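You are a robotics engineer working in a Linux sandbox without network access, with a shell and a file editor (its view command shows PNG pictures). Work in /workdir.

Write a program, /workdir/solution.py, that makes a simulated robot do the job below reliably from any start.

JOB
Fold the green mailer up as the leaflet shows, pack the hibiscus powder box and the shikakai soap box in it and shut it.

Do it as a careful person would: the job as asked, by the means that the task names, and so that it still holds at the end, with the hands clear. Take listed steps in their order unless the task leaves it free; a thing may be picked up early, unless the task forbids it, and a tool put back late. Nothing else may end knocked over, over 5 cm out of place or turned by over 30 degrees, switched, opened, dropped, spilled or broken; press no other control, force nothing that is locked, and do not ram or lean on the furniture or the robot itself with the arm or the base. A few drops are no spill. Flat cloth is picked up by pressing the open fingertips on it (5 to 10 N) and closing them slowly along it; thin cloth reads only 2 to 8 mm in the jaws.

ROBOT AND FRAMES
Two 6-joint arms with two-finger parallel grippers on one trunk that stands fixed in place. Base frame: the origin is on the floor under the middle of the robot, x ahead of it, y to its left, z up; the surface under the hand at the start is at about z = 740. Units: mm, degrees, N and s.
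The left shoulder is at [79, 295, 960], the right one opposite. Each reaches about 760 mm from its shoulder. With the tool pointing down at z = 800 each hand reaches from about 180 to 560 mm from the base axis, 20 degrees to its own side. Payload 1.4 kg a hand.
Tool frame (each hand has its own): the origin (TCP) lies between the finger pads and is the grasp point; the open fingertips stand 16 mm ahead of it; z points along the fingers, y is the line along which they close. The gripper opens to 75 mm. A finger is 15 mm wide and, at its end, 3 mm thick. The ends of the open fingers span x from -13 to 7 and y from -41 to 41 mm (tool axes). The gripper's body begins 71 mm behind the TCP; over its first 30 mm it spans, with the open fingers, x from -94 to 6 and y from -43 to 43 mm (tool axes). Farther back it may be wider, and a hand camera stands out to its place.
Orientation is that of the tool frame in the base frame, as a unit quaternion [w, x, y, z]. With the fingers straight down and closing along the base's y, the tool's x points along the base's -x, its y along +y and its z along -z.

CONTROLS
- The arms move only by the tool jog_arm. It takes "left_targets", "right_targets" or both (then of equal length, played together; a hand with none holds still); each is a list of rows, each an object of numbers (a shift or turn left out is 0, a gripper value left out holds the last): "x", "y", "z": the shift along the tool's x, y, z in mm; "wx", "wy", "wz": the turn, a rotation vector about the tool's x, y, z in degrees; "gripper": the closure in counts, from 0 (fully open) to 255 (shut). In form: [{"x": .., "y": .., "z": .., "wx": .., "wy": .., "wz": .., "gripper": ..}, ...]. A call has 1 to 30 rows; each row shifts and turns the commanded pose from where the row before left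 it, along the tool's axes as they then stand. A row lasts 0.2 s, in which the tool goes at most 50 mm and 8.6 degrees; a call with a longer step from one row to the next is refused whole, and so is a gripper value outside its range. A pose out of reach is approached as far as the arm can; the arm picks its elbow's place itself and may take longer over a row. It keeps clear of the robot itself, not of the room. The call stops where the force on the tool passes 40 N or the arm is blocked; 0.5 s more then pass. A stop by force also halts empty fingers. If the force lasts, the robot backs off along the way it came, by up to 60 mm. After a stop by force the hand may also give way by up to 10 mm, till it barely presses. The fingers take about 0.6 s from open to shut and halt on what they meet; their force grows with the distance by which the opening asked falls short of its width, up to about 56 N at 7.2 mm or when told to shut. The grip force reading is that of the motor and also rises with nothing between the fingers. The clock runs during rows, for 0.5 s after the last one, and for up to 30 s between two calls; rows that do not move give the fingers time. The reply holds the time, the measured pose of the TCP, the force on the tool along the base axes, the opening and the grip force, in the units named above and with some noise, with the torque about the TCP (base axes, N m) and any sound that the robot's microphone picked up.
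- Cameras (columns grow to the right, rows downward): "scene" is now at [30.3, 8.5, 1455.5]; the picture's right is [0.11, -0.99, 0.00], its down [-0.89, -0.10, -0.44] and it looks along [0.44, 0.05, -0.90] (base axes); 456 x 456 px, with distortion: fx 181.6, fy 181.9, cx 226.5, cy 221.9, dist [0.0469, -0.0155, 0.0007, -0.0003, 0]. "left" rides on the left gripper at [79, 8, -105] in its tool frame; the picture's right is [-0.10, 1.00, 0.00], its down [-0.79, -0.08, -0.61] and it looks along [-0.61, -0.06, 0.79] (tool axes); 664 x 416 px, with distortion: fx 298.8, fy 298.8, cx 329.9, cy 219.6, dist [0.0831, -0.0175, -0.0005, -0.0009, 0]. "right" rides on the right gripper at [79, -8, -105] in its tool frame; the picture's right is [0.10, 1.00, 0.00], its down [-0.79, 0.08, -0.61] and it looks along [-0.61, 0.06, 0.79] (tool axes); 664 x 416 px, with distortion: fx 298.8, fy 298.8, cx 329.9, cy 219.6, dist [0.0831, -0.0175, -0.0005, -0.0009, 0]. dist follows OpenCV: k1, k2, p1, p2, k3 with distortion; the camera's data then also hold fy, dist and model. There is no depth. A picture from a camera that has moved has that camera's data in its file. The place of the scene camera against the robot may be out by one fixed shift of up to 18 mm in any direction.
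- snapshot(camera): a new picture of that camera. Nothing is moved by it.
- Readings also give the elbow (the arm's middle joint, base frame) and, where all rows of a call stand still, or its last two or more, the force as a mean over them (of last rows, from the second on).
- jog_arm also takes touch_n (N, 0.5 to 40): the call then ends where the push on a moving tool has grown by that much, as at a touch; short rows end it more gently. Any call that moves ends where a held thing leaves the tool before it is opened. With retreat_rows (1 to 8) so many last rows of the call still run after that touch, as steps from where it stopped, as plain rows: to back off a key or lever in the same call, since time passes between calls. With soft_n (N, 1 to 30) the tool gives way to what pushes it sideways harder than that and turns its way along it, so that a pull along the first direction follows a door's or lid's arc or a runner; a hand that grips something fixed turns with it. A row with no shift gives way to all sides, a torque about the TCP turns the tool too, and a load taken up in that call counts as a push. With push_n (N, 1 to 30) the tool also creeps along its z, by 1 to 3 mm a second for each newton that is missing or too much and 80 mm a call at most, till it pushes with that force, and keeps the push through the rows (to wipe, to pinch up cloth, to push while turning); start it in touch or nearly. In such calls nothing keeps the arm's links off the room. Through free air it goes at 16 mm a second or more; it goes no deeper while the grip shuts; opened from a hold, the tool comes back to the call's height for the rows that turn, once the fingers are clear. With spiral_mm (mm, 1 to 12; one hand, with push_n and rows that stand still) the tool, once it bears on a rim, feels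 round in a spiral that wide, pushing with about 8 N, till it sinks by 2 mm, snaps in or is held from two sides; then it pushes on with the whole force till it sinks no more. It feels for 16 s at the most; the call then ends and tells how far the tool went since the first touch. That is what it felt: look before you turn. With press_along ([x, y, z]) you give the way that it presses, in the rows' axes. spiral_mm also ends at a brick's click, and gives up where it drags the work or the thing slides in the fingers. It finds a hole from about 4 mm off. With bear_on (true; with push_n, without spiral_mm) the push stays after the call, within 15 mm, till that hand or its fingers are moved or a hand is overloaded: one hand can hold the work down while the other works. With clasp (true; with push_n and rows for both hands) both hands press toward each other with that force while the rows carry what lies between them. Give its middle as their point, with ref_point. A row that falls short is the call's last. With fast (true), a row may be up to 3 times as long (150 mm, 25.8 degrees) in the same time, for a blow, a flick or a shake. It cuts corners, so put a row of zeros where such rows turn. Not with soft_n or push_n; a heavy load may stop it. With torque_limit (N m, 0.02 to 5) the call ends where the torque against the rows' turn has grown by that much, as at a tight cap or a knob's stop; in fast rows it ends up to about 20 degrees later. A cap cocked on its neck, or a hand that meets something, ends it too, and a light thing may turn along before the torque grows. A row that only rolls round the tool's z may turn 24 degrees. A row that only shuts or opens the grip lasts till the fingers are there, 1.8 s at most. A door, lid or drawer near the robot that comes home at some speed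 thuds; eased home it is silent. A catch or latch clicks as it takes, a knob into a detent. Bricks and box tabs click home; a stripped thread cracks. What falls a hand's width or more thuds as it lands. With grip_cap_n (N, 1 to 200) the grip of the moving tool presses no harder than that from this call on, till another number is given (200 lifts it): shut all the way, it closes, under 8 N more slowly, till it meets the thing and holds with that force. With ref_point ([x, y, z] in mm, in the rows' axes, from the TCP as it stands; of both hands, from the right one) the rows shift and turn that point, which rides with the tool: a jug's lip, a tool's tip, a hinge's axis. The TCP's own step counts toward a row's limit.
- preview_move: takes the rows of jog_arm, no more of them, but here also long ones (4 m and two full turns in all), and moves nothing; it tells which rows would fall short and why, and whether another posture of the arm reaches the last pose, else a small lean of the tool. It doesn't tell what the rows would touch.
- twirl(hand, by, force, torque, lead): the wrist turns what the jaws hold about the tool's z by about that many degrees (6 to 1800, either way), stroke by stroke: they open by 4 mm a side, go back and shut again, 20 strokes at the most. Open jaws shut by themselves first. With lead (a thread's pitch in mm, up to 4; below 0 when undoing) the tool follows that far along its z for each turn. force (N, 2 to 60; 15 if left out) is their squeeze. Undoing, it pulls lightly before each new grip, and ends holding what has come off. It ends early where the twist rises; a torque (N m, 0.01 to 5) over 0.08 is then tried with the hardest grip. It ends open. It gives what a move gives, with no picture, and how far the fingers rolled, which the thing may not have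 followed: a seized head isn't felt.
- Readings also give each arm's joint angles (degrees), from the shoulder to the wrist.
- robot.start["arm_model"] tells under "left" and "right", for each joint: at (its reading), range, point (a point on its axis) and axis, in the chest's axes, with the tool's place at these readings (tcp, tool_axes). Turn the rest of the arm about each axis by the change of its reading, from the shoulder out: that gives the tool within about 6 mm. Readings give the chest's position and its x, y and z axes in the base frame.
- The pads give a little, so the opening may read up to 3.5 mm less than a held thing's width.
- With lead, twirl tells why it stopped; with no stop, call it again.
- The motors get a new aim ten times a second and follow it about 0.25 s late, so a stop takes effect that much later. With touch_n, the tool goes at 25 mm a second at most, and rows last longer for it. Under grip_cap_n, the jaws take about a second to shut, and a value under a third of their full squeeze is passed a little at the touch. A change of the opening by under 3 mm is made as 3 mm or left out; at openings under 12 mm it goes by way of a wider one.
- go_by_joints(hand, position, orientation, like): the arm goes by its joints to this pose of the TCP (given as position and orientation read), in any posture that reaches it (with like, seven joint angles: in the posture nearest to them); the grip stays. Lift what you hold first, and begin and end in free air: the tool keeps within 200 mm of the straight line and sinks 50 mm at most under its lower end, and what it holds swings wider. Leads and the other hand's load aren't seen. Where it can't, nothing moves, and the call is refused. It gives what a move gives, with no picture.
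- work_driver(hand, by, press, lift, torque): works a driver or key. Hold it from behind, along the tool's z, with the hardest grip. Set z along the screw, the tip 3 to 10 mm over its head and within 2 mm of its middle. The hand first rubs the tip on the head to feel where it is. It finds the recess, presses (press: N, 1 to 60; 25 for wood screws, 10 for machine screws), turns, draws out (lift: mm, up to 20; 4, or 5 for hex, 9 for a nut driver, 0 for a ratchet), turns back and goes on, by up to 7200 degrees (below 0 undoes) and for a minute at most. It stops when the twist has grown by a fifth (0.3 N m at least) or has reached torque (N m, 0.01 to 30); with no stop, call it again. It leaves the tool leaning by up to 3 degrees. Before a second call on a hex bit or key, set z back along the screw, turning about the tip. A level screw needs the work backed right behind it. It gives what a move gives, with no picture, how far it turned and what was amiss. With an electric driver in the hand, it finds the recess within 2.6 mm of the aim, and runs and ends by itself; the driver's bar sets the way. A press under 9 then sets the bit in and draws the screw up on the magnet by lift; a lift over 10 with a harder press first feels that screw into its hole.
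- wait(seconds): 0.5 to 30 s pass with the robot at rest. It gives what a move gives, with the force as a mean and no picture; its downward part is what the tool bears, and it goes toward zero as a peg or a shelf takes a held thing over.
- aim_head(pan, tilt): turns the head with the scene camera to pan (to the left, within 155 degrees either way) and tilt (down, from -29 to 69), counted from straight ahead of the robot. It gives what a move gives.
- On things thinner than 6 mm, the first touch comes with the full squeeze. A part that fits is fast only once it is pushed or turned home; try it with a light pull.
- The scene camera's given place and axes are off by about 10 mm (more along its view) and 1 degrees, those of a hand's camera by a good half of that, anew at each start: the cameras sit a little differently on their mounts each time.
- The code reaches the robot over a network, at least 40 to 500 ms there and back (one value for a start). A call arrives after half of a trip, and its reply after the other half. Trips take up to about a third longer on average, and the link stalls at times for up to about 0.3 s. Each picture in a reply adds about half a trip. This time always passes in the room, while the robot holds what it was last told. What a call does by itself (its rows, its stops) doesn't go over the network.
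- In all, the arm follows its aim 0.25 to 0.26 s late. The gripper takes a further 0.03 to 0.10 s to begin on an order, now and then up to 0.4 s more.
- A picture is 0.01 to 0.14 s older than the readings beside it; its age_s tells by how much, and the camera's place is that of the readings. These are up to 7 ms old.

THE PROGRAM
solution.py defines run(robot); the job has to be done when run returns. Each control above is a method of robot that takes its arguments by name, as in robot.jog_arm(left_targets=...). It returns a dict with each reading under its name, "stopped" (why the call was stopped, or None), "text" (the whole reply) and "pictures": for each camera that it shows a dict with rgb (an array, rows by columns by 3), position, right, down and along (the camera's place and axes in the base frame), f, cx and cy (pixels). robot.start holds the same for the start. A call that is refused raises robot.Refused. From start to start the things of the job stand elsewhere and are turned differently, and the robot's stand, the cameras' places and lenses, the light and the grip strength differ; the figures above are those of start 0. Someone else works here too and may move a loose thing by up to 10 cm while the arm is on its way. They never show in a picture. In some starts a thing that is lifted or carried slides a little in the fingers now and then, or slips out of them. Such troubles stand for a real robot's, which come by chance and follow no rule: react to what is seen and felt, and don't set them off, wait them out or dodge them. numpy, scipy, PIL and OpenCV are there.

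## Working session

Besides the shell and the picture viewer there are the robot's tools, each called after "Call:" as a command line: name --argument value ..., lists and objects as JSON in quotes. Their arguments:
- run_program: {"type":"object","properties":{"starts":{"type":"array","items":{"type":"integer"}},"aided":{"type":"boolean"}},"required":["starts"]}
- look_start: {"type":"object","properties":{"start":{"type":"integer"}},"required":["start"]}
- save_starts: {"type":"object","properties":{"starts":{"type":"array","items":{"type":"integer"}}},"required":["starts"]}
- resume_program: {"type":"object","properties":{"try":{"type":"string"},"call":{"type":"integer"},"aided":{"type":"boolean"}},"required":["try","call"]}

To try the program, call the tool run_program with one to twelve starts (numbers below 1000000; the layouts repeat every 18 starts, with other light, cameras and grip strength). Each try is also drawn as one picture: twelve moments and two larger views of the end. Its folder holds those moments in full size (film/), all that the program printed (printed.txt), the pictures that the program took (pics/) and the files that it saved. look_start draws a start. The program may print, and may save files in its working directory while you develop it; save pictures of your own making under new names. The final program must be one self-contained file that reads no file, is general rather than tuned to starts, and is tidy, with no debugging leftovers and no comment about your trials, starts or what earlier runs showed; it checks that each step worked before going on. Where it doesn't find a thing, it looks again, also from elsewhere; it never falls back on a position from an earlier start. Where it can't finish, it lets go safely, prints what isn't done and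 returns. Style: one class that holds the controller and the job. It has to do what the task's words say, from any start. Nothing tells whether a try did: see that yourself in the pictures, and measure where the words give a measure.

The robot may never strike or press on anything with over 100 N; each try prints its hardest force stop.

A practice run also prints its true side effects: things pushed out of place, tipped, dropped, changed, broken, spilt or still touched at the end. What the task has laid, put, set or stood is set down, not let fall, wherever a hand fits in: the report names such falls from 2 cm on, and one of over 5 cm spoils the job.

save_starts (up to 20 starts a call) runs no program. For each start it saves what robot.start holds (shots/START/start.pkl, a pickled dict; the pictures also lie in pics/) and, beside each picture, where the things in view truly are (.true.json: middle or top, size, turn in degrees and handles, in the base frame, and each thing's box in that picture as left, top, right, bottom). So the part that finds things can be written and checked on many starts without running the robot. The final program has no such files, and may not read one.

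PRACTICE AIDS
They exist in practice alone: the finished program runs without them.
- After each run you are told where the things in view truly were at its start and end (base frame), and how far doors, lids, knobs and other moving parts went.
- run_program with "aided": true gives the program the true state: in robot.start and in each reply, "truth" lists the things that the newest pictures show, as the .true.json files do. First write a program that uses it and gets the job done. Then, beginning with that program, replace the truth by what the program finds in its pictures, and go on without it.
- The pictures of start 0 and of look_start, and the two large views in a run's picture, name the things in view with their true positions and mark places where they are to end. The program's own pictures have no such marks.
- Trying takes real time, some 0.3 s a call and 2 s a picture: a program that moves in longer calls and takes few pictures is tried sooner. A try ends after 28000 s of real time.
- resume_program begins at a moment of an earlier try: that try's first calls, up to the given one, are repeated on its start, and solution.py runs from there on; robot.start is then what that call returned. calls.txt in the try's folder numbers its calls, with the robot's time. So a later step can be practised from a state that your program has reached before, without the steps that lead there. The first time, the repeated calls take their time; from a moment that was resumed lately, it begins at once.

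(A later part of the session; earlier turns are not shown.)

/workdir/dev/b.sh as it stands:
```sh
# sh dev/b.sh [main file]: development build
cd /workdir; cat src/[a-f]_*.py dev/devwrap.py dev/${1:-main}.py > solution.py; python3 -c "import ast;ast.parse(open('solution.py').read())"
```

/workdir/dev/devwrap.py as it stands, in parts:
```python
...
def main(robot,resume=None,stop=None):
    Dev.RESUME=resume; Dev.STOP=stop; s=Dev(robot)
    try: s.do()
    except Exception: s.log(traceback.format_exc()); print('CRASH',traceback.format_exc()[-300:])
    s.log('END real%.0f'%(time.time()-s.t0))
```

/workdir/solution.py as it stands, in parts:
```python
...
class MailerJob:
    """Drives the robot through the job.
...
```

```bash
cd /workdir; cat src/f_folding.py
```

```text
    # -------------------------------------------------------------------------------- folding

    def pry(self, name, hinge, out, length, tool, tilts, inset, dwell):
        """Lifts a flat panel a little, so that a finger fits under it.

        One fingertip holds the card down at the hinge, the other catches the panel's edge, and the
        hand tips over the first.
        """
        hand, axis, outer = self.worker, np.cross(out, Z), np.sign(tool[:, 1] @ out)
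        opening, hinge = min(FULL_OPENING, length + 3 + inset), np.r_[hinge, 0]

        def beyond(height):
            return Way(hinge + out * (length + 3) + height * Z, spin(axis, -3.5) @ tool,
                       point=low_corner(tool, outer * opening / 2), opening=opening)

        self.approach(hand, beyond(50), beyond(7))
        self.move(hand, beyond(-5), Way(hinge + out * (length + 3 - opening / 2) + CARD / 2 * Z,
                                        spin(axis, -2.5) @ tool, -16 * Z, low_corner(tool)), step=6)
        self.grip(hand, opening - 30, rows=5, cap=10)
        width = self.opening(hand, length + 1.5)
        pivot, point = hinge + out * (length + 1.5 - width) + CARD * Z, low_corner(tool, -outer * width / 2)
        for tilt in tilts:
            tipped = spin(axis, tilt - 2.5)
            self.move(hand, Way(pivot, tipped @ tool, -16 * Z, point, folds={name: tilt}), turn=2)
            if self.reading[hand + '_gripper_force'] < 2.5 and self.script is None:
                break
        else:
            self.dwell(dwell)
        self.grip(hand, FULL_OPENING, rows=2)
        self.move(hand, Way(pivot + tipped @ (8 * Z + 3 * out), tipped @ tool, point=point, folds={name: 10}),
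                  Way(pivot + tipped @ (25 * Z + 8 * out) + 20 * Z, tipped @ tool, point=point))
        self.look(hand)

    def take_edge(self, name, hinge, out, length, tool, rise):
        """Pinches a panel that has risen by some degrees, with a tool that would stand upright at 90.

        A low one is first scooped up to 25 degrees. Gives its angle and the pinch's distance from the hinge.
        """
        hand, axis, hinge = self.worker, np.cross(out, Z), np.r_[hinge, CARD / 2]
        angle, depth = max(rise, 25), min(23, (length * cos_sin(rise)[1] - CARD) / cos_sin(25)[1])
        raised, tool = spin(axis, angle), spin(axis, angle - 90) @ tool
        point = low_corner(tool, -15 * np.sign(tool[:, 1] @ raised[:, 2]))
        if rise < 20:
            edge = hinge + out * length * cos_sin(rise)[0]
            self.approach(hand, Way(edge + 8 * out + 50 * Z, tool, point=point, opening=30),
                          Way(edge + 8 * out + 6 * Z, tool, point=point))
            self.move(hand, Way(edge + 8 * out, tool, -1.5 * Z, point),
                      Way(edge - out * (depth + 2), tool, -Z - out, point), step=6)
        else:
            clear = hinge + spin(axis, rise) @ (out * (length + 12) - 11 * Z)
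            self.approach(hand, Way(clear + 25 * (out + Z), tool, point=point, opening=30), Way(clear, tool, point=point))
        inside = hinge + raised @ out * (length - depth)
        self.move(hand, Way(inside - raised @ Z * CARD / 2, tool, point=point, folds={name: angle}), step=6)
        self.pinch(hand, Way(inside, tool, point=point * [1, 0, 1]))
        return angle, length - depth

    def raise_front(self):
        """Folds the front wall well past upright, so that it springs back to stand."""
        hand, hinge, tool = self.worker, np.array([22, -56.5, CARD / 2]), leaning(30)
        if self.fold('front') < 6:
            self.look(hand)
            self.pry('front', hinge[:2], -Y, 63, DOWN, (15, 26), 6, 30)
            self.require(self.fold('front') > 6, 'the front wall did not lift')
        start, radius = self.take_edge('front', hinge[:2], -Y, 63, tool, self.fold('front'))

        def turned_to(angle, effort=0.0, opening=None, radius=radius + 3):
            place = hinge - spin(-X, angle) @ Y * radius
            force = -np.interp(angle, [100, 110], [6, 8]) * effort * Z
            return Way(place, spin(-X, angle - 90) @ tool, force, opening=opening, folds={'front': angle},
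                       torque=np.cross(hinge - place, force) - 260 * effort * X)

        for angles in np.array_split(np.linspace(start + 7, 147, 13), 3):
            self.move(hand, *[turned_to(angle, 1) for angle in angles], turn=4)
        self.check_card(hand)
        self.dwell(30)
        self.move(hand, *[turned_to(86 + 61 * share, share) for share in (0.75, 0.5, 0.25, 0)])
        self.move(hand, turned_to(86, opening=30), turned_to(86), turned_to(86), turned_to(86, radius=115))

    def raise_back(self):
        """Swings the lid, and with it the back wall, up by a wing while the helper holds the blank down."""
        hand, helper, out = self.worker, self.helper, np.array(cos_sin(-25))
        at, flat = np.array([136, 178]) - 16 * out, self.fold('back') < 30

        def scooping(depth, angle, off, opening=None):
            return astride('wingR', {'wingR': angle}, at + (16 - depth) * out, -25, 27 - angle, off, opening=opening)

        def swung(back, wing, azimuth, force=0, opening=None, away=0):
            way = astride('wingR', {'back': back, 'wingR': wing}, at + away * np.array(cos_sin(azimuth)), azimuth,
                          force=-force * Z, point=TIP / 2, opening=opening)
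            return way._replace(tool=astride('wingR', {'back': min(back, 78 + 0.4 * back), 'wingR': wing}, at, azimuth).tool)

        if flat:
            if self.fold('wingR') < 5:
                self.look(hand)
                self.pry('wingR', (82, 186), X, 54, leaning(30, 90), (15, 26), 6, 3)
                self.require(self.fold('wingR') > 5, 'the wing did not lift')
            self.hold_down((-45, 20), spin(X, 20) @ leaning(20) @ spin(Z, -10))
            self.look(hand)
            rise = self.fold('wingR')
            near = scooping(-10, rise, 6, 22)
            self.approach(hand, near._replace(place=near.place + 50 * Z), near)
            self.move(hand, scooping(9, rise, 7), step=6)
            self.move(hand, scooping(11, 27, 9), scooping(24, 27, 8), step=8)
            self.pinch(hand, scooping(24, 27, 0), cap=10)
            self.move(hand, swung(15, 27, -22), swung(30, 25, -10), swung(45, 22, 3), swung(60, 18, 15),
                      swung(75, 12, 25), swung(90, 5, 28, 1), swung(92, 5, 28, 5), step=14, turn=6)
            self.check_card(hand)
            self.lift_off(helper, 30)
            self.hold_down((-200, 0), leaning(35))
        else:
            self.hold_down((-200, 0), leaning(35))
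            folds = self.fold('back'), self.fold('wingR'), 28
            self.approach(hand, swung(*folds, opening=40, away=70), swung(*folds, away=45))
            self.move(hand, swung(*folds), step=10)
            self.pinch(hand, swung(*folds), cap=10)
        self.move(hand, swung(105, 0, 28, 4), swung(120, -5, 26, 4), swung(135, -10, 24, 4), swung(145, -10, 22, 4),
                  swung(156, -10, 22, 4), step=10, turn=6)
        self.check_card(hand)
        self.dwell(30)
        self.move(hand, swung(145, -10, 22, 3), swung(120, -5, 26, 2), swung(100, 0, 28), swung(86, 0, 28), step=14)
        self.move(hand, *[swung(84, 0, 28, opening=40)] * 2, swung(84, 0, 28, away=70), cap=200)
        self.lift_off(helper, 70)

    def hold_down(self, at, tool):
        place = np.r_[at, CARD]
        self.approach(self.helper, Way(place + 65 * Z, tool, opening=0), Way(place + 11 * Z, tool))
        self.move(self.helper, Way(place - 8 * Z, tool), Way(place, tool, -14 * Z), step=8)
        self.holding.add(self.helper)

    def hold_front(self, force):
        """The helper pins the mailer to the table by its front wall, leaning out of the worker's way."""
        self.take_front(self.helper, -42, leaning(42))
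        height = self.reached(self.helper)[2]
        self.move(self.helper, *[self.front_grip(-42, leaning(42), height, force=f) for f in (force / 2, force)], step=5)
        self.look(self.worker)

    def push_ear(self, wall):
        """Pushes an ear far in from behind with the shut fingers, so that it springs back square."""
        hand, name, back = self.worker, wall + ' earR', wall == 'back'

        def behind(angle, off=7, push=0.0, down=0.0, up=0, wall_angle=None):
            late = np.clip((angle - 50) / 65, 0, 1)
            folds = {wall: wall_angle or (86 - 6 * late if back else 89), name: angle}
            if back:
                at, tool = (131.9, 78.5 + 5 * late), along_side(33 + 30 * late, 23 + 21 * late)
            else:
                at, tool = (126.9, -96.5), along_side(33, 18 - 8 * late)
            return Way(on_card(name, folds, *at, -off) + up * np.array([0.5, 0, 1.2]), tool,
                       push * panel_frames(folds)[name][0][:, 2] - back * down * Z, opening=0, folds={name: angle})

        first = behind(0, 22, wall_angle=self.fold(wall))._replace(folds={})
        self.approach(hand, first._replace(place=first.place + [22, 0, 54]), first)
        self.move(hand, behind(0), behind(15, push=1.5), behind(30, push=1.5), step=8)
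        self.move(hand, *[behind(angle, push=1.5, down=angle / 120) for angle in (45, 60, 75, 90)], step=8, turn=4)
        self.move(hand, *[behind(angle, 5, 1.5, 1) for angle in (105, 120, 135, 150)], step=6, turn=4)
        self.dwell(20)
        self.move(hand, behind(130, push=1, down=1), behind(110, push=0.6, down=1), behind(90, push=0.3), behind(78),
                  behind(75, 16), behind(75, 16, up=50), step=12)
        self.expect({name: 88})

    def fold_ears(self):
        self.hold_front(15)
        for wall in ('back', 'front'):
            if self.fold(wall + ' earR') < EAR_IN:
                self.push_ear(wall)
        self.let_go(self.helper)

    def nudge_back(self):
        """Pushes the lid forward and lets it come back slowly, which leaves the back wall more upright."""
        def behind(angle, off=8, x=105, up=0):
            return Way(on_card('back', {'back': angle}, x, 186, -off) + up * Z, along_side(30, 10), opening=0)

        hand, start = self.worker, self.fold('back')
        self.fly(hand, behind(start, 30, 190, 20))
        self.move(hand, behind(start, 30))
        self.move(hand, behind(start), behind(88), behind(99), step=6)
        self.move(hand, behind(90), behind(83), behind(78), step=4)
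        self.move(hand, behind(78, 20), behind(78, 20, 190, 20))
        self.expect({'back': 84})

    def crease_side(self):
        """Takes a side by its free edge and folds its outer wall, which then stays half way up."""
        hand, rise = self.worker, self.fold('outerR') + self.fold('topR') + self.fold('innerR')
        _, radius = self.take_edge('innerR', (163.1, -5), X, 62.2, along_side(90, 30), rise)

        def bent(angles, force=0.0, opening=None, radius=radius):
            tool, folds = along_side(sum(angles), 30), side_angles(*angles)
            return Way(on_card('innerR', folds, 163.1 + radius, -5), tool, force * spin(-Y, sum(angles)) @ Z,
                       low_corner(tool), opening, folds=folds)

        most, rest = np.array([82, 4, 18]), np.array([40, 0, 5])
        self.move(hand, *[bent((outer, 5, 20), 1.5) for outer in (12, 30, 50, 70)], bent(most, 1.5), turn=4, step=12)
        self.check_card(hand)
        self.dwell(5)
        self.move(hand, *[bent(rest + (most - rest) * share, share) for share in (0.75, 0.5, 0.25, 0)], step=15)
        self.move(hand, bent(rest, opening=30), bent(rest), bent(rest), bent(rest, radius=78), step=10)
        self.look(hand)

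    def roll_side(self):
        """Pushes a side up and rolls it over the ears with one finger, till the jaws straddle the wall."""
        def pushing(angles, tilt, opening, force=(0, 0), radius=40, off=0):
            tool, folds = along_side(tilt, 28), side_angles(*angles)
            point = low_corner(tool, -np.sign(tool[0, 1]) * (opening / 2 + 1))
            return Way(on_card('innerR', folds, 163.1 + radius, 3, -CARD / 2 - off), tool,
                       np.array([force[0], 0, force[1]]), point, opening, folds=folds)

        def tucking(top, inner):
            reach = 95.5 - on_card('innerR', side_angles(90, top, inner), 207.1, 0, -CARD / 2)[0]
            return pushing((90, top, inner), 90, reach, (0, -3), 44)

        hand, start = self.worker, (self.fold('outerR'), self.fold('topR'), self.fold('innerR'))
        near = pushing(start, 28, 20, off=22)
        self.approach(hand, near._replace(place=near.place + [25, 0, 40]), near)
        self.move(hand, pushing(start, 28, 20), step=8)
        self.move(hand, pushing(((start[0] + 90) / 2, 5, 18), 45, 40, (-1, 0)), pushing((90, 10, 22), 60, 60, (-2, -1)),
                  pushing((90, 35, 35), 75, 75, (-2, -3)), pushing((90, 55, 45), 88, 75, (-1, -4)), step=10, turn=5)
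        self.move(hand, *[tucking(*angles) for angles in ((65, 55), (72, 65), (78, 75)) for _ in range(3)], step=5)

    def seat_side(self):
        """Squeezes the double wall shut and strokes it down till both tabs have clicked."""
        hand, tool = self.worker, along_side(90, 28)

        def on_wall(opening, height=24, force=0):
            return Way(np.array([90.6, 3, height]), tool, -force * Z, low_corner(tool), opening,
                       folds=side_angles(90, 82, 98))

        for stroke in range(4):
            self.move(hand, *[on_wall(0)] * 8, cap=200)
            self.move(hand, *[on_wall(0)] * 6, cap=14)
            height = self.reached(hand)[2]
            for force in (12, 20, 24, 27, 30):
                self.move(hand, *[on_wall(0, height, force)] * 2, step=3)
                if self.reached(hand)[2] < 10:
                    break
            height = self.reached(hand)[2]
            self.move(hand, *[on_wall(0, height)] * 2, step=3)
            if stroke and self.clicks >= 2:
                break
            self.move(hand, *[on_wall(14, height)] * 3, on_wall(14))
        self.move(hand, *[on_wall(26, height)] * 3, on_wall(26, 110), cap=200)

    def fold_side(self):
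        self.hold_front(18)
        if self.fold('back') < 83 and not self.locked:
            self.nudge_back()
        if self.fold('outerR') < 20:
            for _ in range(2):
                if self.fold('outerR') + self.fold('topR') + self.fold('innerR') < 6:
                    self.pry('innerR', (163.1, 0), X, 62.2, leaning(26, 90), (15, 25, 33), 0, 3)
            self.require(self.fold('outerR') + self.fold('topR') + self.fold('innerR') > 5, 'the side did not lift')
            self.crease_side()
            self.require(self.fold('outerR') > 20, 'the side did not stay up')
        self.clicks = 0
        self.roll_side()
        self.seat_side()
        if self.clicks >= 2:
            self.locked.add('R' if self.flip > 0 else 'L')
            self.expect({'back': 89, 'back earR': 90, 'front earR': 90})
        self.let_go(self.helper)

    def pack(self, name, slot):
        """Sets a box into the mailer, coming in over the front wall and under the standing lid."""
        hand = self.worker

        def at(height, opening=None, y=1):
            return Way(np.array([slot, y, CARD + height]), leaning(PACKING_LEAN, 90), point=PAD_CENTRE, opening=opening)

        def deliver():
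            self.approach(hand, at(130, y=-70), at(105, y=-15), at(90, y=-4))
            self.set_down(hand, name, at)
            self.move(hand, at(90, y=-4), at(130, y=-70), step=15)

        if self.script is not None:
            return deliver()
        for _ in range(3):
            self.locate_box(name)
            self.rest(self.helper)
            grips = self.box_grips(name, [hand], [PACKING_LEAN])
            if grips:
                self.transfer(name, grips[0], deliver)
                self.rest(hand)
                return self.spot_boxes(self.view('scene'))
            self.park(name, np.full_like(self.room.things, -100), [hand])
        raise Setback(f'the {name} cannot be gripped')

    def crease_flap(self, name, at, azimuth, most, effort):
        """Pinches a flap of the standing lid and bends it, so that it stays about half way in.

        effort gives the force and the torque for a place of the fingers.
        """
        hand, start, rest = self.worker, self.fold(name), 0.56 * most
        lid = {'back': self.fold('back'), 'lid': self.fold('lid')}

        def bent(angle, share=0.0, away=0, opening=None):
            way = astride(name, {**lid, name: angle}, at + away * np.array(cos_sin(azimuth)), azimuth, opening=opening)
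            force, torque = effort(way.place)
            return way._replace(force=share * force, torque=share * torque)

        self.approach(hand, bent(start, away=62, opening=36), bent(start, away=33))
        self.move(hand, bent(start), step=10)
        self.pinch(hand, bent(start))
        self.move(hand, bent(start + 15, 0.8), *[bent(angle, 1) for angle in np.linspace(start + 25, most, 8)], turn=4)
        self.check_card(hand)
        self.dwell(4)
        self.move(hand, bent((most + rest) / 2, 0.5), bent(rest), bent(rest, opening=36), bent(rest), bent(rest),
                  bent(rest, away=48), turn=5)
        self.look(hand)
        self.require(self.fold(name) > 25, 'a flap did not stay bent')

    def squeeze_flap(self, name, hinge, inward, edge, lean, torque):
        """Folds a half bent flap over with one finger while the other stands behind the lid.

        Stops at 150 degrees and gives the function that makes the ways for further angles.
        """
        hand, start = self.worker, self.fold(name)
        rotation, origin = panel_frames(self.mirrored(self.angles))['lid']
        cos_lean, sin_lean = cos_sin(lean)
        tool = rotation @ pointing(inward * cos_lean - edge * sin_lean,
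                                   (edge * cos_lean + inward * sin_lean) * (1 if name == 'tuck' else -1))

        def squeezed(angle, effort=0.0, gap=1, radius=44, away=0, opening=None):
            c, s = cos_sin(angle)
            height, depth = radius * s - CARD / 2 * c, -radius * c - CARD / 2 * s - 6 * sin_lean - away
            opening = opening or height + CARD / 2 + gap
            return Way(rotation @ (hinge + inward * depth + Z * (height - opening / 2)) + origin, tool,
                       rotation @ (inward * s + Z * max(c, 0)) * effort * torque / radius, opening=opening,
                       folds={name: angle})

        first = min(start, 85)
        self.approach(hand, squeezed(first, gap=10, away=45), squeezed(first, gap=10, away=16))
        self.move(hand, *[squeezed(angle, np.interp(angle, [start, start + 35], [0.1, 0.9]), 10)
                          for angle in np.linspace(first, 90, 5)], step=5)
        self.move(hand, squeezed(102, 1, 8), squeezed(114, 1, 5), squeezed(126, 1), step=4)
        self.move(hand, *[squeezed(138, 1)] * 2, *[squeezed(150, 1, radius=42)] * 2, step=4, cap=20)
        return squeezed

    def fold_wing(self):
        hand = self.worker
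        self.hold_front(15)
        if self.fold('wingR') < 35:
            self.crease_flap('wingR', np.array([114, 182]), 35, 102, lambda place: (0 * Z, -190 * Z))
        squeezed = self.squeeze_flap('wingR', np.array([82, 183, 0]), -X, Y, 25, 200)
        self.move(hand, *[squeezed(153, 1, radius=40)] * 4)
        self.dwell(25)
        self.move(hand, *[way for way in (squeezed(150, 0.8, radius=42), squeezed(135, 0.6), squeezed(125, 0.4, 4),
                                          squeezed(116, 0.3, opening=54)) for _ in range(2)], step=6, cap=200)
        self.move(hand, squeezed(100, opening=54), squeezed(80, opening=54), step=2)
        self.move(hand, squeezed(80, away=45, opening=54))
        self.expect({'wingR': 92})
        self.let_go(self.helper)

    def shut(self):
        """Folds the tuck flap flat, lowers the lid by it, and lets the flap spring in behind the front wall."""
        hand, helper, hinge, push = self.worker, self.helper, np.array([0, 57, 64.4]), 1.2 * Y - 3 * Z
        self.hold_front(15)
        if self.fold('tuck') < 30:
            self.crease_flap('tuck', np.array([57, 264.7]), 45, 76,
                             lambda place: (push, 215 * X + np.cross(([0, 57, 174] - place) * (Y + Z), push)))
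        flat = self.squeeze_flap('tuck', np.array([20, 229.3, 0]), -Y, X, 40, 215)(177, radius=40)._replace(opening=0)
        self.move(hand, *[flat] * 8, cap=200)
        self.require(2 < self.opening(hand, 2 * CARD) < 9, 'the tuck flap is not folded flat')
        self.holding.add(hand)
        self.let_go(helper)
        start = self.fold('lid')

        def lowered(angle, effort=0.0, opening=None, away=0, down=0, tuck=172):
            tool = spin(X, angle - start) @ flat.tool
            place = hinge + spin(X, angle - start) @ (flat.place - hinge - down * Y) - away * tool[:, 2]
            force = -6 * effort * Z
            return Way(place, tool, force, opening=opening, folds={'lid': angle, 'tuck': tuck},
                       torque=230 * effort * X + np.cross((hinge - place) * (Y + Z), force))

        def on_lid(angle, off=1.5, force=0):
            return Way(hinge + spin(X, angle) @ [-45, off, 75], spin(Y, -35) @ spin(X, 10) @ DOWN, -force * Z,
                       opening=0, folds={'lid': angle})

        self.rest(helper)
        self.move(hand, *[lowered(angle, 1) for angle in np.linspace(8, 66, 8)], turn=3)
        self.dwell(20)
        self.approach(helper, on_lid(66, 60), on_lid(66, 14))
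        self.move(helper, on_lid(66, 0, 3), step=4)
        self.move(hand, *[lowered(66, 0, 16, 0, 5, 160)] * 3, lowered(66, 0, 26, 0, 10, 145),
                  lowered(66, 0, None, 25, 10, 120), lowered(66, 0, None, 50, 10, 104),
                  lowered(66, 0, None, 55, -30, 98), step=8)
        self.move(helper, on_lid(75, 0, 3), on_lid(83, 0, 4), on_lid(90, 0, 6), *[on_lid(92, 0, 12)] * 2, step=4)
        self.dwell(30)
        self.move(helper, on_lid(90, 0, 3), on_lid(88), on_lid(80), step=2)
        self.move(helper, on_lid(80, 60))
        self.expect({'lid': 91})

    # ------------------------------------------------------------------------------- the job

    def stages(self):
        def folded(least, *names):
            return lambda: all(self.angles[name] >= least for name in names)

        def sided(action, flip):
            return Variant(flip, 'right' if flip > 0 else 'left', action)

        sides = (('right', 'R', 1), ('left', 'L', -1))
        return [
            Stage('the front wall is not up', folded(74, 'front'),
                  [Variant(flip, hand, self.raise_front) for flip, hand in product((1, -1), SIDE)]),
            Stage('the back wall is not up', folded(74, 'back'), [sided(self.raise_back, flip) for flip in (1, -1)]),
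            *[Stage(f'the {word} ears are not in', folded(EAR_IN, 'back ear' + side, 'front ear' + side),
                    [sided(self.fold_ears, flip)]) for word, side, flip in sides],
            *[Stage(f'the {word} side is not locked', partial(self.locked.__contains__, side),
                    [sided(self.fold_side, flip)]) for word, side, flip in sides],
            *[Stage(f'the {name} is not packed', partial(self.packed.__contains__, name),
                    [Variant(1, hand, partial(self.pack, name, slot)) for hand in SIDE])
              for name, slot in zip(BOXES, (30, -32))],
            *[Stage(f'the {word} wing is not in', folded(83, 'wing' + side), [sided(self.fold_wing, flip)])
              for word, side, flip in sides],
            Stage('the lid is not shut', folded(86, 'lid'), [sided(self.shut, flip) for flip in (1, -1)])]

    def attempt(self, stage):
        """Tries a stage till a look shows it done."""
        trouble = 'it did not hold'
        for attempt in range(6):
            try:
                if attempt:
                    self.look()
                if stage.done():
                    return
                if attempt < 5:
                    self.flip, self.worker, action = self.prepare(stage)
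                    self.rest(self.helper)
                    action()
            except Setback as setback:
                trouble = str(setback)
                self.recover()
        raise Setback(trouble)

    def begin(self):
        self.survey()
        self.calibrate()
        self.foresee(self.stages())

    def do(self):
        left = self.stages()
        try:
            self.begin()
            while left:
                self.later_zones.pop(left[0].title, None)
                self.attempt(left[0])
                left.pop(0)
        except Setback as setback:
            print(f'Not finished ({setback}):', '; '.join(stage.title for stage in left))
        self.recover()
```

```bash
cd /workdir; cat src/e_placing.py
```

```text
    # ------------------------------------------------------------------- where to work from

    def rehearse(self, variant, angles=None):
        """The moments that an action would pass, thinned out, and the folds that it would leave."""
        state = self.flip, self.worker, self.angles, dict(self.goal), dict(self.jaws), set(self.holding)
        self.flip, self.worker, self.angles, self.script = *variant[:2], angles or self.angles, []
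        variant.action()
        moments, angles, self.script = self.script, self.angles, None
        self.flip, self.worker, self.angles, self.goal, self.jaws, self.holding = state
        script, last = [], {}
        for moment in moments:
            before = last.get(moment.hand)
            if (before is None or before.tcp is None or moment.tcp is None or norm(moment.tcp - before.tcp) > 15
                    or abs(moment.tool - before.tool).max() > 0.1 or norm(moment.force - before.force) > 5):
                script.append(moment)
                last[moment.hand] = moment
        return script, angles

    def card_leeway(self, angles, poses):
        """How far the mailer stays from what stands about and from tipping off the table."""
        points = placed(card_samples(angles), poses)
        gap = np.minimum(on_map(self.room.things, points), cuboid_gap(points, TRUNK[:1])).min(-1)
        weight = placed(face_points(angles).mean(0)[None], poses)[..., 0, :]
        return np.minimum(gap + 5, on_map(self.room.support, weight) - 50) / 2

    def leeway(self, script, poses, rigid=ARM_BALLS):
        """What a script has to spare with the mailer at each pose; rigid balls must miss the card."""
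        moves = [moment for moment in script if moment.tcp is not None]
        (yaw, centre), alive = on_table(poses), np.arange(len(poses))
        for moment in moves[::5] + moves[2::5]:
            alive = alive[inverse(moment.hand, centre[alive] + yaw[alive] @ moment.tcp,
                                  yaw[alive] @ moment.tool)[1] > HOPELESS]
        spare, arms = np.full(len(poses), HOPELESS), {}
        spare[alive] = AMPLE
        for moment in script:
            if moment.tcp is None:
                arms.pop(moment.hand, None)
                continue
            q, margin, command = self.postures(moment, poses[alive])
            turn, origin = yaw[alive], centre[alive]
            chain = forward(moment.hand, q)._replace(tcp=origin + turn @ moment.tcp, tool=turn @ moment.tool)
            balls = arms[moment.hand] = arm_balls(chain, moment.opening)
            own, card = (balls[:, :rigid] - origin[:, None]) @ turn, panel_cuboids(panel_frames(moment.angles))
            gaps = [self.room_gap(balls, RADII) - 5, (cuboid_gap(balls, TRUNK) - RADII).min(1) - 3,
                    (np.minimum(cuboid_gap(own, card), own[..., 2]) - RADII[:rigid]).min(1) + 4]
            if len(arms) == 2:
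                gaps += [arm_gap(arms[hand], arms[OTHER[hand]]) - 8 for hand in SIDE]
            if moment.place[2] < 6:
                gaps.append(on_map(self.room.support, origin + turn @ moment.place) - 10)
            least = np.min([spare[alive], margin, joint_margin(command) + 5, *np.array(gaps) / 2], 0)
            spare[alive], keep = np.maximum(least, HOPELESS), least > HOPELESS
            alive, arms = alive[keep], {hand: balls[keep] for hand, balls in arms.items()}
        return spare

    def discomfort(self, script, poses):
        """The cost of doing a script with the mailer at each pose."""
        spare = self.leeway(script, poses.reshape(-1, 3)).reshape(poses.shape[:-1])
        alive = spare > HOPELESS
        for moment in [moment for moment in script if moment.tcp is not None][::12]:
            spare[alive] = np.minimum(spare[alive], self.card_leeway(moment.angles, poses[alive]))
        return np.where(spare > HOPELESS, 40 * (AMPLE - spare) + 60 * np.maximum(3 - spare, 0), 1e4)

    def tolls(self):
        """The cost of taking the mailer, as it is now, one step through each of POSES."""
        toll = 4 + 15 * np.maximum(6 - self.card_leeway(self.angles, POSES), 0)
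        card = depth_inside(discs(card_samples(self.angles), 20))
        for name in set(self.boxes) - self.packed:
            yaw, centre = on_table(POSES)
            toll += 6 * (on_map(card, turned(np.swapaxes(yaw, -1, -2), on_table(self.boxes[name])[1] - centre)) > -40)
        toll[[0, -1]] = toll[:, [0, -1]] = 1e3
        return toll

    def course(self, cost, toll):
        """The cost still to come from each of POSES, and the cheapest chain of poses from here."""
        steps = np.mgrid[-1:2, -1:2, -1:2].transpose(1, 2, 3, 0)
        to_come = cost
        for _ in range(70):
            to_come = np.minimum(cost, grey_erosion(to_come, structure=-3 * norm(steps), mode='wrap') + toll)
        cell = np.int32(np.round((self.pose - POSES[0, 0, 0]) / POSE_STEP))
        cells = [np.r_[np.clip(cell[:2], 1, np.array(cost.shape[:2]) - 2), cell[2]]]
        while len(cells) < 80:
            here, around = tuple(cells[-1] % cost.shape), cells[-1] + steps.reshape(-1, 3)
            if to_come[here] >= cost[here]:
                break
            cells.append(around[np.argmin(to_come[tuple((around % cost.shape).T)] + 3 * norm(steps).ravel())])
        return to_come, np.array([self.pose, *POSES[0, 0, 0] + np.array(cells)[1:] * POSE_STEP])

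    def zone(self, script, pose, path=()):
        """Map of the distance into where the card or the hands' low parts pass at a box's height."""
        points = [placed(card_samples(self.angles), step) for step in path]
        moves = [moment for moment in script if moment.tcp is not None]
        points += [placed(card_samples(moment.angles), pose) for moment in moves[::12]]
        radii = [np.full(len(part), 14) for part in points]
        for moment in moves:
            points.append(self.balls(moment.hand, self.postures(moment, pose)[0], moment.opening))
            radii.append(RADII + 8)
        points, radii = np.concatenate(points), np.concatenate(radii)
        low = points[:, 2] - radii < TABLE + 28
        return depth_inside(discs(points[low], radii[low]))

    def foresee(self, stages):
        """Notes where the stages will probably need room, so that boxes are put out of their way."""
        angles, pose, poses = self.angles, self.pose, POSES[::2, ::2, ::2].reshape(-1, 3)
        for stage in stages:
            scripts, ends = zip(*(self.rehearse(variant, angles) for variant in stage.variants))
            away = norm(np.c_[(poses - pose)[:, :2], 3 * wrap(poses[:, 2] - pose[2])])
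            cost = np.array([self.discomfort(script, poses) for script in scripts]) + 0.3 * away
            variant, best = np.unravel_index(np.argmin(cost), cost.shape)
            angles, pose = ends[variant], poses[best]
            self.later_zones[stage.title] = self.zone(scripts[variant], pose)

    def prepare(self, stage):
        """Moves the mailer, and boxes that are in the way, till a stage can be done; says how."""
        scripts, fields = [self.rehearse(variant)[0] for variant in stage.variants], None
        for attempt in range(18):
            here = [self.discomfort(script, self.pose[None])[0] for script in scripts]
            slack, path = 100 + 15 * attempt, [self.pose]
            if min(here) > slack:
                fields, toll = fields or [self.discomfort(script, POSES) for script in scripts], self.tolls()
                to_come, path = self.course(np.min(fields, 0), toll)
            if len(path) == 1 or min(here) < at_poses(to_come, path[:1])[0] + slack:
                self.require(min(here) < 1e4, 'there is no room to work')
                if not self.clear_boxes(self.zone(scripts[np.argmin(here)], self.pose)):
                    return stage.variants[np.argmin(here)]
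                continue
            best = np.argmin([at_poses(field, path[-1:])[0] for field in fields])
            if self.clear_boxes(self.zone(scripts[best], path[-1], path)):
                continue
            if self.angles['front'] > 60 and self.carry(path):
                self.look()
            else:
                self.drag(to_come, toll)
        raise Setback('the mailer could not be brought into place')

    # ------------------------------------------------------------------------ moving the mailer

    def front_grip(self, x, tool, height, angle=89, force=0, opening=None):
        """Fingers on either face of the standing front wall."""
        return Way(on_card('front', {'front': angle}, x, -56.5 - height + CARD / 2), spin(X, 90 - angle) @ tool,
                   -force * Z, opening=opening)

    def take_front(self, hand, x, tool):
        grip = partial(self.front_grip, x, tool, angle=self.angles['front'])
        self.approach(hand, grip(110, opening=32), grip(76))
        self.move(hand, grip(36), step=10)
        self.pinch(hand, self.front_grip(x, tool, 36)._replace(folds={'front': 89}))

    def let_go(self, hand):
        way = self.goal[hand]._replace(force=0 * Z, folds={})
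        self.move(hand, way, way, way._replace(opening=30), way, way, way._replace(place=way.place + 78 * Z), step=20)

    def carry(self, path):
        """Slides the mailer along as much of a path as one grip on its front wall allows."""
        self.flip, options = 1, []
        for hand in SIDE:
            for heading, lean, x in product((0, 180), (0, 20, 38, -20), (28, -28)):
                tool = leaning(lean, heading)
                reach, hold = ([self.moment(hand, self.front_grip(x, tool, height))] for height in (110, 36))
                spare = np.minimum.accumulate(np.minimum(self.leeway(reach, path, BULKY_BALLS),
                                                         self.leeway(hold, path, BULKY_BALLS)))
                steps = np.sum(spare > 2)
                options.append((steps + 0.2 * spare[steps - 1] - 0.01 * abs(lean), steps, hand, x, tool))
        _, steps, hand, x, tool = max(options, key=lambda option: option[0])
        if steps < 2:
            return False
        self.rest(OTHER[hand])
        self.take_front(hand, x, tool)
        way, rows = self.front_grip(x, tool, 38), []
        for self.pose in np.r_[path[:1], (path[:steps - 2] + path[1:steps - 1] + path[2:steps]) / 3, [path[steps - 1]]]:
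            rows += self.rows_to(hand, rows[-1] if rows else self.aim[hand], way, 14, 3.5)
        self.play(hand, rows)
        self.check_card(hand)
        self.let_go(hand)
        return True

    def plan_drag(self, to_come, toll):
        """The fingertip's pulls on the flat card, best first, each judged with the best one after it."""
        pulls = np.concatenate([length * np.stack(cos_sin(np.arange(0, 360, 22.5)), 1)
                                for length in (20, 45, 80, 130, 200)])
        folded = norm(np.array([on_card(list(PANELS)[panel_at(grab)], self.angles, *grab) for grab in GRABS])
                      - np.c_[GRABS, 0 * GRABS[:, 0]]) > 8
        grabs, pulls = np.repeat(GRABS[~folded], len(pulls), 0), np.tile(pulls, (np.sum(~folded), 1))

        def pulled(poses):
            ends, start = dragged(poses, grabs, pulls)
            tips = np.array([start, start + pulls])
            reach = np.min([norm(tips - base[:2]).max(0) for base in ARM_BASE.values()], 0)
            able = (reach < 540) & np.all((tips[..., 0] > 250) & (on_map(self.room.support, tips) > 25), 0)
            fare = (at_poses(toll, ends) + at_poses(toll, (poses + ends) / 2)) * norm(pulls) / 80
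            return ends, np.where(able, 12 + fare, np.inf)

        ends, fare = pulled(self.pose[None])
        able = np.nonzero(np.isfinite(fare))[0]
        further, second_fare = pulled(ends[able, None])
        stopping, going_on = at_poses(to_come, ends[able]), (at_poses(to_come, further) + second_fare).min(1)
        order = able[np.argsort(fare[able] + np.minimum(stopping, going_on) + 0.3 * stopping)]
        return zip(grabs[order], pulls[order], ends[order])

    def finger_pull(self, start, pull, height):
        """A hand and its lean for drawing a fingertip from start (base frame), and the ways of it."""
        self.flip, options = 1, []
        for hand, lean, roll in product(SIDE, (0, 18, 36, 55), (0, 70, -70)):
            out = start + pull / 2 - ARM_BASE[hand][:2]
            tool = leaning(lean, np.degrees(np.arctan2(out[1], out[0]))) @ spin(Z, roll)
            ways = [Way(*self.from_base(np.r_[at, TABLE + height + up], tool), opening=0)
                    for at, up in ((start, 55), (start, 0), (start + pull, 0), (start + pull, 55))]
            spare = self.leeway([self.moment(hand, way) for way in ways], self.pose[None], BULKY_BALLS)[0]
            options.append((spare - 0.06 * lean - 0.01 * abs(roll), hand, ways))
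        merit, hand, ways = max(options, key=lambda option: option[0])
        return (hand, ways) if merit > 1 else None

    def pull(self, hand, ways, force):
        hover, start, end, _ = ways
        self.approach(hand, hover, start._replace(place=start.place + 9 * Z))
        self.move(hand, start._replace(place=start.place - 6 * Z), start._replace(force=-force * Z), step=10)
        self.move(hand, end._replace(force=force * (0.55 * unit(end.place - start.place) - Z)), step=14)
        self.lift_off(hand, 55)
        self.rest(*SIDE)

    def drag(self, to_come, toll):
        """Draws the flat mailer some way with a fingertip."""
        for grab, pull, end in islice(self.plan_drag(to_come, toll), 40):
            plan = self.finger_pull(placed(np.r_[grab, 0][None], self.pose)[0, :2], pull, CARD / 2)
            if plan:
                if not self.clear_boxes(self.zone([], end, np.linspace(self.pose, end, 8))):
                    self.pull(*plan, 6)
                    self.pose = (self.pose + 3 * end) / 4
                    self.glance()
                return
        raise Setback('the mailer cannot be reached')

    # ------------------------------------------------------------------------- moving the boxes

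    def box_way(self, pose, lean, height, opening=None):
        """Fingers across a box at a pose of the base frame."""
        return Way(*self.from_base(np.r_[pose[:2], TABLE + height], leaning(lean, pose[2])), point=PAD_CENTRE,
                   opening=opening)

    def box_leeway(self, hand, name, poses, lean, roughly=False):
        """What the hand has to spare on a box at each pose."""
        spare, tools = np.full(len(poses), AMPLE), leaning(lean, poses[:, 2])
        for height in (11, 75):
            tcps = on_table(poses)[1] + height * Z - tools @ PAD_CENTRE
            q, margin = readings_for(hand, self.errors[hand], tcps, tools)
            spare = np.minimum(spare, margin)
            if not roughly:
                spare = np.minimum(spare, self.clearance(hand, q, FULL_OPENING, name, table=False) / 2 + 3)
        return spare

    def box_grips(self, name, hands, leans):
        """The ways to take a box, best first: hand, lean and the box's pose as that grip has it."""
        poses = self.boxes[name] + [[0, 0, 0], [0, 0, 180]]
        grips = [(spare - 0.05 * abs(lean), hand, lean, pose) for hand, lean in product(hands, leans)
                 for spare, pose in zip(self.box_leeway(hand, name, poses, lean), poses) if spare > 2.5]
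        return [grip[1:] for grip in sorted(grips, key=lambda grip: -grip[0])]

    def has_box(self, hand, name):
        return abs(self.reading[hand + '_opening'] - BOXES[name][1] + 1) < 6

    def pick(self, hand, name, pose, lean):
        """Takes a box after a last look at it; gives the pose that it had."""
        self.fly(hand, self.box_way(pose, lean, 80, FULL_OPENING))
        found = find_box(self.view(hand), name, self.on_the_table)
        if found and found[1] < 2.5:
            change = found[0] - pose
            change[2] = wrap(2 * change[2]) / 2
            self.boxes[name], pose = found[0], pose + change
            self.require(norm(change) < 20, f'the {name} was moved')
        else:
            self.spot_boxes(self.view('scene'))
            self.require(norm(self.boxes[name][:2] - pose[:2]) < 15, f'the {name} was moved')
        at = partial(self.box_way, pose, lean)
        self.move(hand, at(36))
        self.settle(hand)
        self.move(hand, at(11), step=10)
        self.require(self.reached(hand)[2] < 18, f'the fingers came down on the {name}')
        self.grip(hand, 0, rows=7, cap=18)
        self.require(self.has_box(hand, name), f'the {name} is not in the jaws')
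        tool = leaning(lean, pose[2])
        self.load[hand] = (box_corners(name, pose) - on_table(pose)[1] - 11 * Z) @ tool + PAD_CENTRE
        del self.boxes[name]
        self.move(hand, at(60), step=15)
        return pose

    def set_down(self, hand, name, at):
        """Lowers a box from 35 mm and lets go; at gives the way for a height."""
        self.move(hand, at(35), step=12)
        self.settle(hand, 1.5, 2)
        self.require(self.has_box(hand, name), f'the {name} slipped out')
        self.move(hand, at(8), step=6)
        self.move(hand, at(9, BOXES[name][1] + 7), *[at(10)] * 3, at(65), step=15)
        self.load[hand] = None

    def put(self, hand, name, pose, lean):
        at = partial(self.box_way, pose, lean)
        self.fly(hand, at(60))
        self.set_down(hand, name, at)
        self.boxes[name] = pose

    def transfer(self, name, grip, deliver):
        """Picks a box and delivers it; if that fails with the box in hand, it is put back."""
        self.flip, (hand, lean, pose) = 1, grip
        pose = self.pick(hand, name, pose, lean)
        try:
            deliver()
        except Setback:
            if self.load[hand] is not None and self.has_box(hand, name):
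                self.put(hand, name, pose, lean)
            raise

    def parking_places(self, name, zone, packers):
        """Poses for a box outside a zone, and the cost of each."""
        spots = MAP_POINTS[::4, ::4].reshape(-1, 3)
        card = depth_inside(discs(self.card_points(), 14))
        free = (on_map(self.room.support, spots) > 55) & (on_map(self.room.things, spots) > 65) & (
            on_map(card, spots) < -65)
        for other in set(self.boxes) - self.packed - {name}:
            free &= norm(spots[:, :2] - self.boxes[other][:2]) > 115
        poses = np.array([(x, y, yaw) for x, y, _ in spots[free] for yaw in range(-180, 180, 20)])
        cost = 20 * np.maximum(on_map(zone, poses) + 62, 0) + 0.05 * norm(poses[:, :2] - self.boxes[name][:2])
        for later in self.later_zones.values():
            cost += np.clip(on_map(later, poses) + 85, 0, 40)
        packable = np.max([self.box_leeway(hand, name, poses + [0, 0, turn], PACKING_LEAN, roughly=True)
                           for hand in packers or SIDE for turn in (0, 180)], 0)
        return poses, cost + (40 if packers else 6) * np.clip(10 - packable, 0, 14)

    def park(self, name, zone, packers=()):
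        """Puts a box out of a zone, where it can be taken for packing (by one of the packers)."""
        self.locate_box(name)
        self.rest(*SIDE)
        poses, cost = self.parking_places(name, zone, packers)
        options = []
        for hand, lean, pose in self.box_grips(name, SIDE, (0, 16, 31, 45, -16))[:5]:
            total = cost + 10 * (AMPLE - self.box_leeway(hand, name, poses, lean, roughly=True))
            best = np.argsort(total)[:150]
            spare = self.box_leeway(hand, name, poses[best], lean)
            total = np.where(spare > 3, cost[best] + 10 * (AMPLE - spare), np.inf)
            options.append((total.min() + 10 * len(options), (hand, lean, pose), poses[best[np.argmin(total)]]))
        total, grip, target = min(options, key=lambda option: option[0], default=(np.inf, None, None))
        if np.isfinite(total):
            self.transfer(name, grip, partial(self.put, grip[0], name, target, grip[1]))
        else:
            self.draw_box(name)

    def draw_box(self, name):
        """Draws a box that cannot be gripped to a freer place, with a fingertip on its top."""
        start = self.boxes[name][:2]
        ends = start + np.concatenate([length * np.stack(cos_sin(np.arange(0, 360, 20)), 1) for length in (40, 80)])
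        card = depth_inside(discs(self.card_points(), 14))
        room = np.min([on_map(self.room.support, ends), on_map(self.room.things, ends), -on_map(card, ends)]
                      + [norm(ends - pose[:2]) - 50 for other, pose in self.boxes.items() if other != name], 0)
        stretch = np.min([abs(norm(ends - base[:2]) - 420) for base in ARM_BASE.values()], 0)
        for end in ends[np.argsort(stretch + 4 * np.maximum(80 - room, 0))[:12]]:
            plan = self.finger_pull(start, end - start, BOXES[name][2] - 1)
            if plan:
                self.pull(*plan, 5)
                self.boxes[name] = np.r_[end, self.boxes[name][2]]
                return
        raise Setback(f'the {name} cannot be reached')

    def clear_boxes(self, zone):
        """Parks a box that lies in a zone, and says whether there was one."""
        for name in sorted(set(self.boxes) - self.packed):
            if on_map(zone, np.r_[box_corners(name, self.boxes[name]), [on_table(self.boxes[name])[1]]]).max() > -4:
                self.park(name, zone)
                return True
        return False
```

```bash
cd /workdir; cat src/d_looking.py
```

```text
    # -------------------------------------------------------------------------------- looking

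    def view(self, camera):
        picture = self.robot.snapshot(camera=camera)['pictures'][camera]
        arms = [self.balls(hand, self.joints(hand), self.reading[hand + '_opening']) for hand in SIDE]
        if camera == 'scene':
            given = nearest_rotation(np.transpose([picture[key] for key in ('right', 'down', 'along')]))
            axes, place = self.scene_camera or (given, np.array(picture['position'], float))
        else:
            axes, place = camera_pose(camera, self.errors[camera], self.joints(camera))
        view = make_view(picture, axes, place, arms, self.wood.get(camera, USUAL_WOOD))
        self.wood[camera] = view.wood
        return view

    def viewpoints(self, hand, points, heights, opening):
        """Free postures from which the hand's camera sees the points.

        Gives the postures, the cameras' axes and places, and the share of the points in sight.
        """
        count, middle = 4000, points.mean(0)
        leans = self.random.uniform([-40, -45, 0], [40, 10, 0], (count, 3))
        tools = from_vector(leans) @ spin(Z, self.random.uniform(-120, 120, count)) @ DOWN
        tcps = self.random.uniform([-260, -260, heights[0]], [160, 260, heights[1]], (count, 3))
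        q, margin = readings_for(hand, self.errors[hand], tcps + np.r_[middle[:2], TABLE], tools)
        q = q[margin > 10]
        axes, places = camera_pose(hand, self.errors[hand], q)
        local = (points - places[:, None]) @ axes
        right, down = np.moveaxis(local[..., :2] / np.maximum(local[..., 2:], 1), -1, 0)
        free = (down < -0.2) | (abs(right) > 0.1 + opening / 250 + 0.8 * (down + 0.2))
        share = np.mean(free & (abs(right) < 0.95) & (down > -0.64) & (down < 0.55) & (local[..., 2] > 130), 1)
        best = np.argsort(-share)[:250]
        best = best[self.clearance(hand, q[best], opening) > 28]
        self.require(len(best) > 0, 'there is no place to look from')
        return q[best], axes[best], places[best], share[best]

    def close_view(self, hand, points, earlier=(), heights=(90, 300)):
        """A picture of the points from near by, and from another side than the earlier views."""
        q, _, places, share = self.viewpoints(hand, points, heights, 0)
        sight = places - points.mean(0)
        merit = share / np.sqrt(norm(sight)) * np.minimum(1, unit(sight)[:, 2] / 0.7)
        for view in earlier:
            merit *= np.minimum(1, 0.3 + norm(unit(sight) - unit(view.place - points.mean(0))))
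        merit *= 1 - 0.001 * abs(q - self.joints(hand)).max(1)
        self.travel(hand, q[np.argmax(merit)], 0)
        return self.view(hand)

    def card_points(self):
        return placed(card_samples(self.angles), self.pose)

    def roughly(self, scene, reach=120, turn=40):
        """The mailer's pose as the scene camera shows it."""
        pose = search_pose([scene], self.pose, self.angles, reach, turn)
        return fit_mailer([scene], [(0.1, 0.01)], pose, self.angles, {}, (3, 2, 2))

    def mailer_moved(self):
        scene = self.view('scene')
        stayed = fit_mailer([scene], [(0.1, 0.01)], self.pose, self.angles, {}, (2, 2))
        if stayed.share > 0.6:
            return False
        found = self.roughly(scene)
        return norm((found.pose - self.pose) * [1, 1, 2.5]) > 15 and found.share > stayed.share + 0.15

    def loose_folds(self):
        return [name for name in FOLDS if not any(name in self.side_folds(side) for side in self.locked)]

    @staticmethod
    def side_folds(side):
        return [name + side for name in ('outer', 'top', 'inner', 'back ear', 'front ear')]

    def read_folds(self, views, pose):
        """Fits the mailer to the views, trying each fold through its whole range."""
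        doubts = [(1, 0.2)] * len(views)

        def fitted(pose, angles, reaches):
            spreads = {name: 4 for name in self.loose_folds() if angles[name] != 0}
            return fit_mailer(views, doubts, pose, angles, spreads, reaches)

        fit = fitted(pose, self.angles, (9, 5, 3))
        angles = dict(fit.angles)
        for name in self.loose_folds():
            angles[name] = scan_fold(fit.views, fit.pose, angles, name, np.arange(-8.0, 125, 4))
        return fitted(fit.pose, angles, (5, 3, 2))

    def look(self, *hands):
        """Measures the mailer's pose and folds with the cameras of free hands."""
        if self.script is not None:
            return
        hands, views = (hands or tuple(SIDE)) * 2, []
        for attempt in range(3):
            for hand in hands[:2]:
                views.append(self.close_view(hand, self.card_points(), views))
            starts = [self.pose, search_pose(views[-2:], self.pose, self.angles, 40, 16)]
            if norm((starts[1] - starts[0]) * [1, 1, 2.5]) < 6:
                starts.pop()
            fit = max((self.read_folds(views[-3:], start) for start in starts), key=lambda fit: fit.share)
            if fit.share > 0.62 - 0.1 * attempt:
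                self.pose, self.angles = fit.pose, fit.angles
                return
            if not self.holding:
                self.rest(*SIDE)
                self.pose = self.roughly(self.view('scene'), 160, 180 if attempt else 60).pose
        raise Setback('the mailer cannot be made out')

    def on_the_table(self, point):
        return self.room is None or on_map(self.room.support, point) > -30

    def in_mailer(self, point):
        return np.all(abs((point - on_table(self.pose)[1]) @ spin(Z, self.pose[2]))[:2] < [72, 38])

    def spot_boxes(self, scene):
        """Notes where the scene camera shows the boxes that were not yet packed."""
        for name in sorted(set(BOXES) - self.packed):
            found = find_box(scene, name, self.on_the_table)
            if found and len(self.locked) == 2 and self.in_mailer(on_table(found[0])[1]):
                self.packed.add(name)
            elif found and found[1] < 5:
                self.boxes[name] = found[0]

    def glance(self):
        """A quick look from above at the mailer and the boxes."""
        scene = self.view('scene')
        self.pose = self.roughly(scene).pose
        self.spot_boxes(scene)

    def locate_box(self, name):
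        """Measures a box's pose with a hand's camera, searching for it if it is not where it was."""
        views, hand = [], 'left'
        for attempt in range(5):
            if attempt or name not in self.boxes:
                self.rest(*SIDE)
                self.boxes.pop(name, None)
                self.spot_boxes(self.view('scene'))
                self.require(name not in self.packed, f'the {name} already lies in the mailer')
            if name in self.boxes:
                hand = 'left' if self.boxes[name][1] > 0 else 'right'
                points, heights = box_corners(name, self.boxes[name]), (70, 220)
            else:
                hand, heights = OTHER[hand], (200, 320)
                points = MAP_POINTS[::8, ::8][self.room.support[::8, ::8] > 0]
                points = points[norm(points - ARM_BASE[hand]) < 700]
            views.append(self.close_view(hand, points, views, heights))
            found = find_box(views[-1], name, self.on_the_table)
            if found and found[1] < 2.5:
                self.boxes[name] = found[0]
                return
        raise Setback(f'the {name} cannot be found')

    def survey(self):
        """Finds the blank, the boxes and the free room from above, with the arms drawn in."""
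        for hand in SIDE:
            chain = forward(hand, np.linspace(self.joints(hand), REST[hand], 16))
            self.play(hand, [(tcp, tool, FULL_OPENING) for tcp, tool in zip(chain.tcp, chain.tool)])
        for pan, tilt in ((0, 60), (-30, 55), (30, 55)):
            self.call('aim_head', pan=pan, tilt=tilt)
            scene = self.view('scene')
            self.pose = np.array([390.0, -100, 0])
            fit = self.roughly(scene, 220, 180)
            if fit.share > 0.3:
                self.pose = fit.pose
                self.spot_boxes(scene)
                self.room = map_room(scene, [], self.pose, self.boxes.values())
                return scene
        raise Setback('the flat mailer is not in sight')

    def sight_blank(self, hand, count, taken):
        """Pictures of the flat blank and the fingertips from postures that differ much."""
        q, axes, places, share = self.viewpoints(hand, self.card_points(), (55, 130), FULL_OPENING)
        tips = CAMERA_AXES[hand].T @ (FINGER_END * [[1, 1, 1], [1, -1, 1]] - CAMERA_PLACE[hand]).T
        sight = np.swapaxes(axes @ tips, 1, 2)
        behind = places[:, None] + sight * (TABLE - places[:, None, 2:]) / np.minimum(sight[..., 2:], -1)
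        card = depth_inside(panel_at((MAP_POINTS - on_table(self.pose)[1]) @ spin(Z, self.pose[2])) >= 0)
        on_card = np.mean(on_map(card, behind) > 35, 1)
        weights, chosen = np.array([2, 2, 1, 1, 1, 0.6]), []
        for i in range(count):
            apart = cdist(q * weights, np.array([REST[hand], *taken, *chosen]) * weights).min(1)
            chosen.append(q[np.argmax(apart * np.minimum(share, 0.6)**2 * (1 + on_card * (i % 2) * 2))])
        sightings, fingertips = [], []
        for posture in sorted(chosen, key=lambda posture: posture[5]):
            self.travel(hand, posture, FULL_OPENING)
            view = self.view(hand)
            pose = search_pose([view], self.pose, {}, 60, 12)
            fit = fit_mailer([view], [(12, 3)], pose, self.angles, {}, (20, 12, 6, 4, 3, 2))
            fingertips += [(hand, view, *tip) for tip in find_fingertips(view, hand)]
            if fit.share > 0.6 and len(fit.edges[0].panel) > 50:
                sightings.append((hand, self.joints(hand), view, fit.edges[0]))
        self.rest(hand)
        return sightings, fingertips

    def calibrate(self):
        """Learns how arms and cameras differ from their readings, with the flat blank as the pattern."""
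        sightings, fingertips = [], []
        for _ in range(4):
            scene = self.view('scene')
            before = self.roughly(scene).pose
            for hand in SIDE:
                taken = [q for seen_by, q, _, _ in sightings if seen_by == hand]
                if len(taken) < 6 or sum(tip[0] == hand for tip in fingertips) < 3:
                    more, tips = self.sight_blank(hand, max(8 - len(taken), 4), taken)
                    sightings, fingertips = sightings + more, fingertips + tips
            scene = self.view('scene')
            after = self.roughly(scene).pose
            if norm((after - before) * [1, 1, 2.5]) > 6:
                self.pose, sightings = after, []
                continue
            for _ in range(2):
                pose, errors, misfits = solve_arm_errors(self.errors, self.pose, sightings, fingertips)
                sightings = [sighting for sighting, misfit in zip(sightings, misfits) if misfit < 1.5]
                if len(sightings) == len(misfits):
                    break
            if all(sum(s[0] == hand for s in sightings) >= 6 and sum(t[0] == hand for t in fingertips) >= 3
                   for hand in SIDE):
                self.pose, self.errors = pose, errors
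                self.align_scene(scene, after, sightings)
                return
        raise Setback('the cameras could not be calibrated')

    def align_scene(self, scene, apparent, sightings):
        """Corrects the scene camera so that it agrees with the hands, and maps the room again."""
        for doubt in ((0.1, 0.01), (10, 0.7)):
            fit = fit_mailer([scene], [doubt], apparent, self.angles, {}, (3, 2, 2))
            turn, apparent = spin(Z, self.pose[2] - fit.pose[2]), self.pose
            place = turn @ (fit.views[0].place - on_table(fit.pose)[1]) + on_table(self.pose)[1]
            scene = scene._replace(axes=turn @ fit.views[0].axes, place=place)
        self.scene_camera = scene.axes, scene.place
        self.spot_boxes(scene)
        views = [view._replace(**dict(zip(('axes', 'place'), camera_pose(hand, self.errors[hand], q))))
                 for hand, q, view, _ in sightings]
        self.room = map_room(scene, views, self.pose, self.boxes.values())
```

```bash
cd /workdir; cat > src/g_run.py <<'EOF'


def run(robot):
    MailerJob(robot).do()
EOF
cat > dev/main.py <<'EOF'

def run(robot): main(robot)
EOF
sh dev/b.sh; wc solution.py
```

```text
  2294  13810 120417 solution.py
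```

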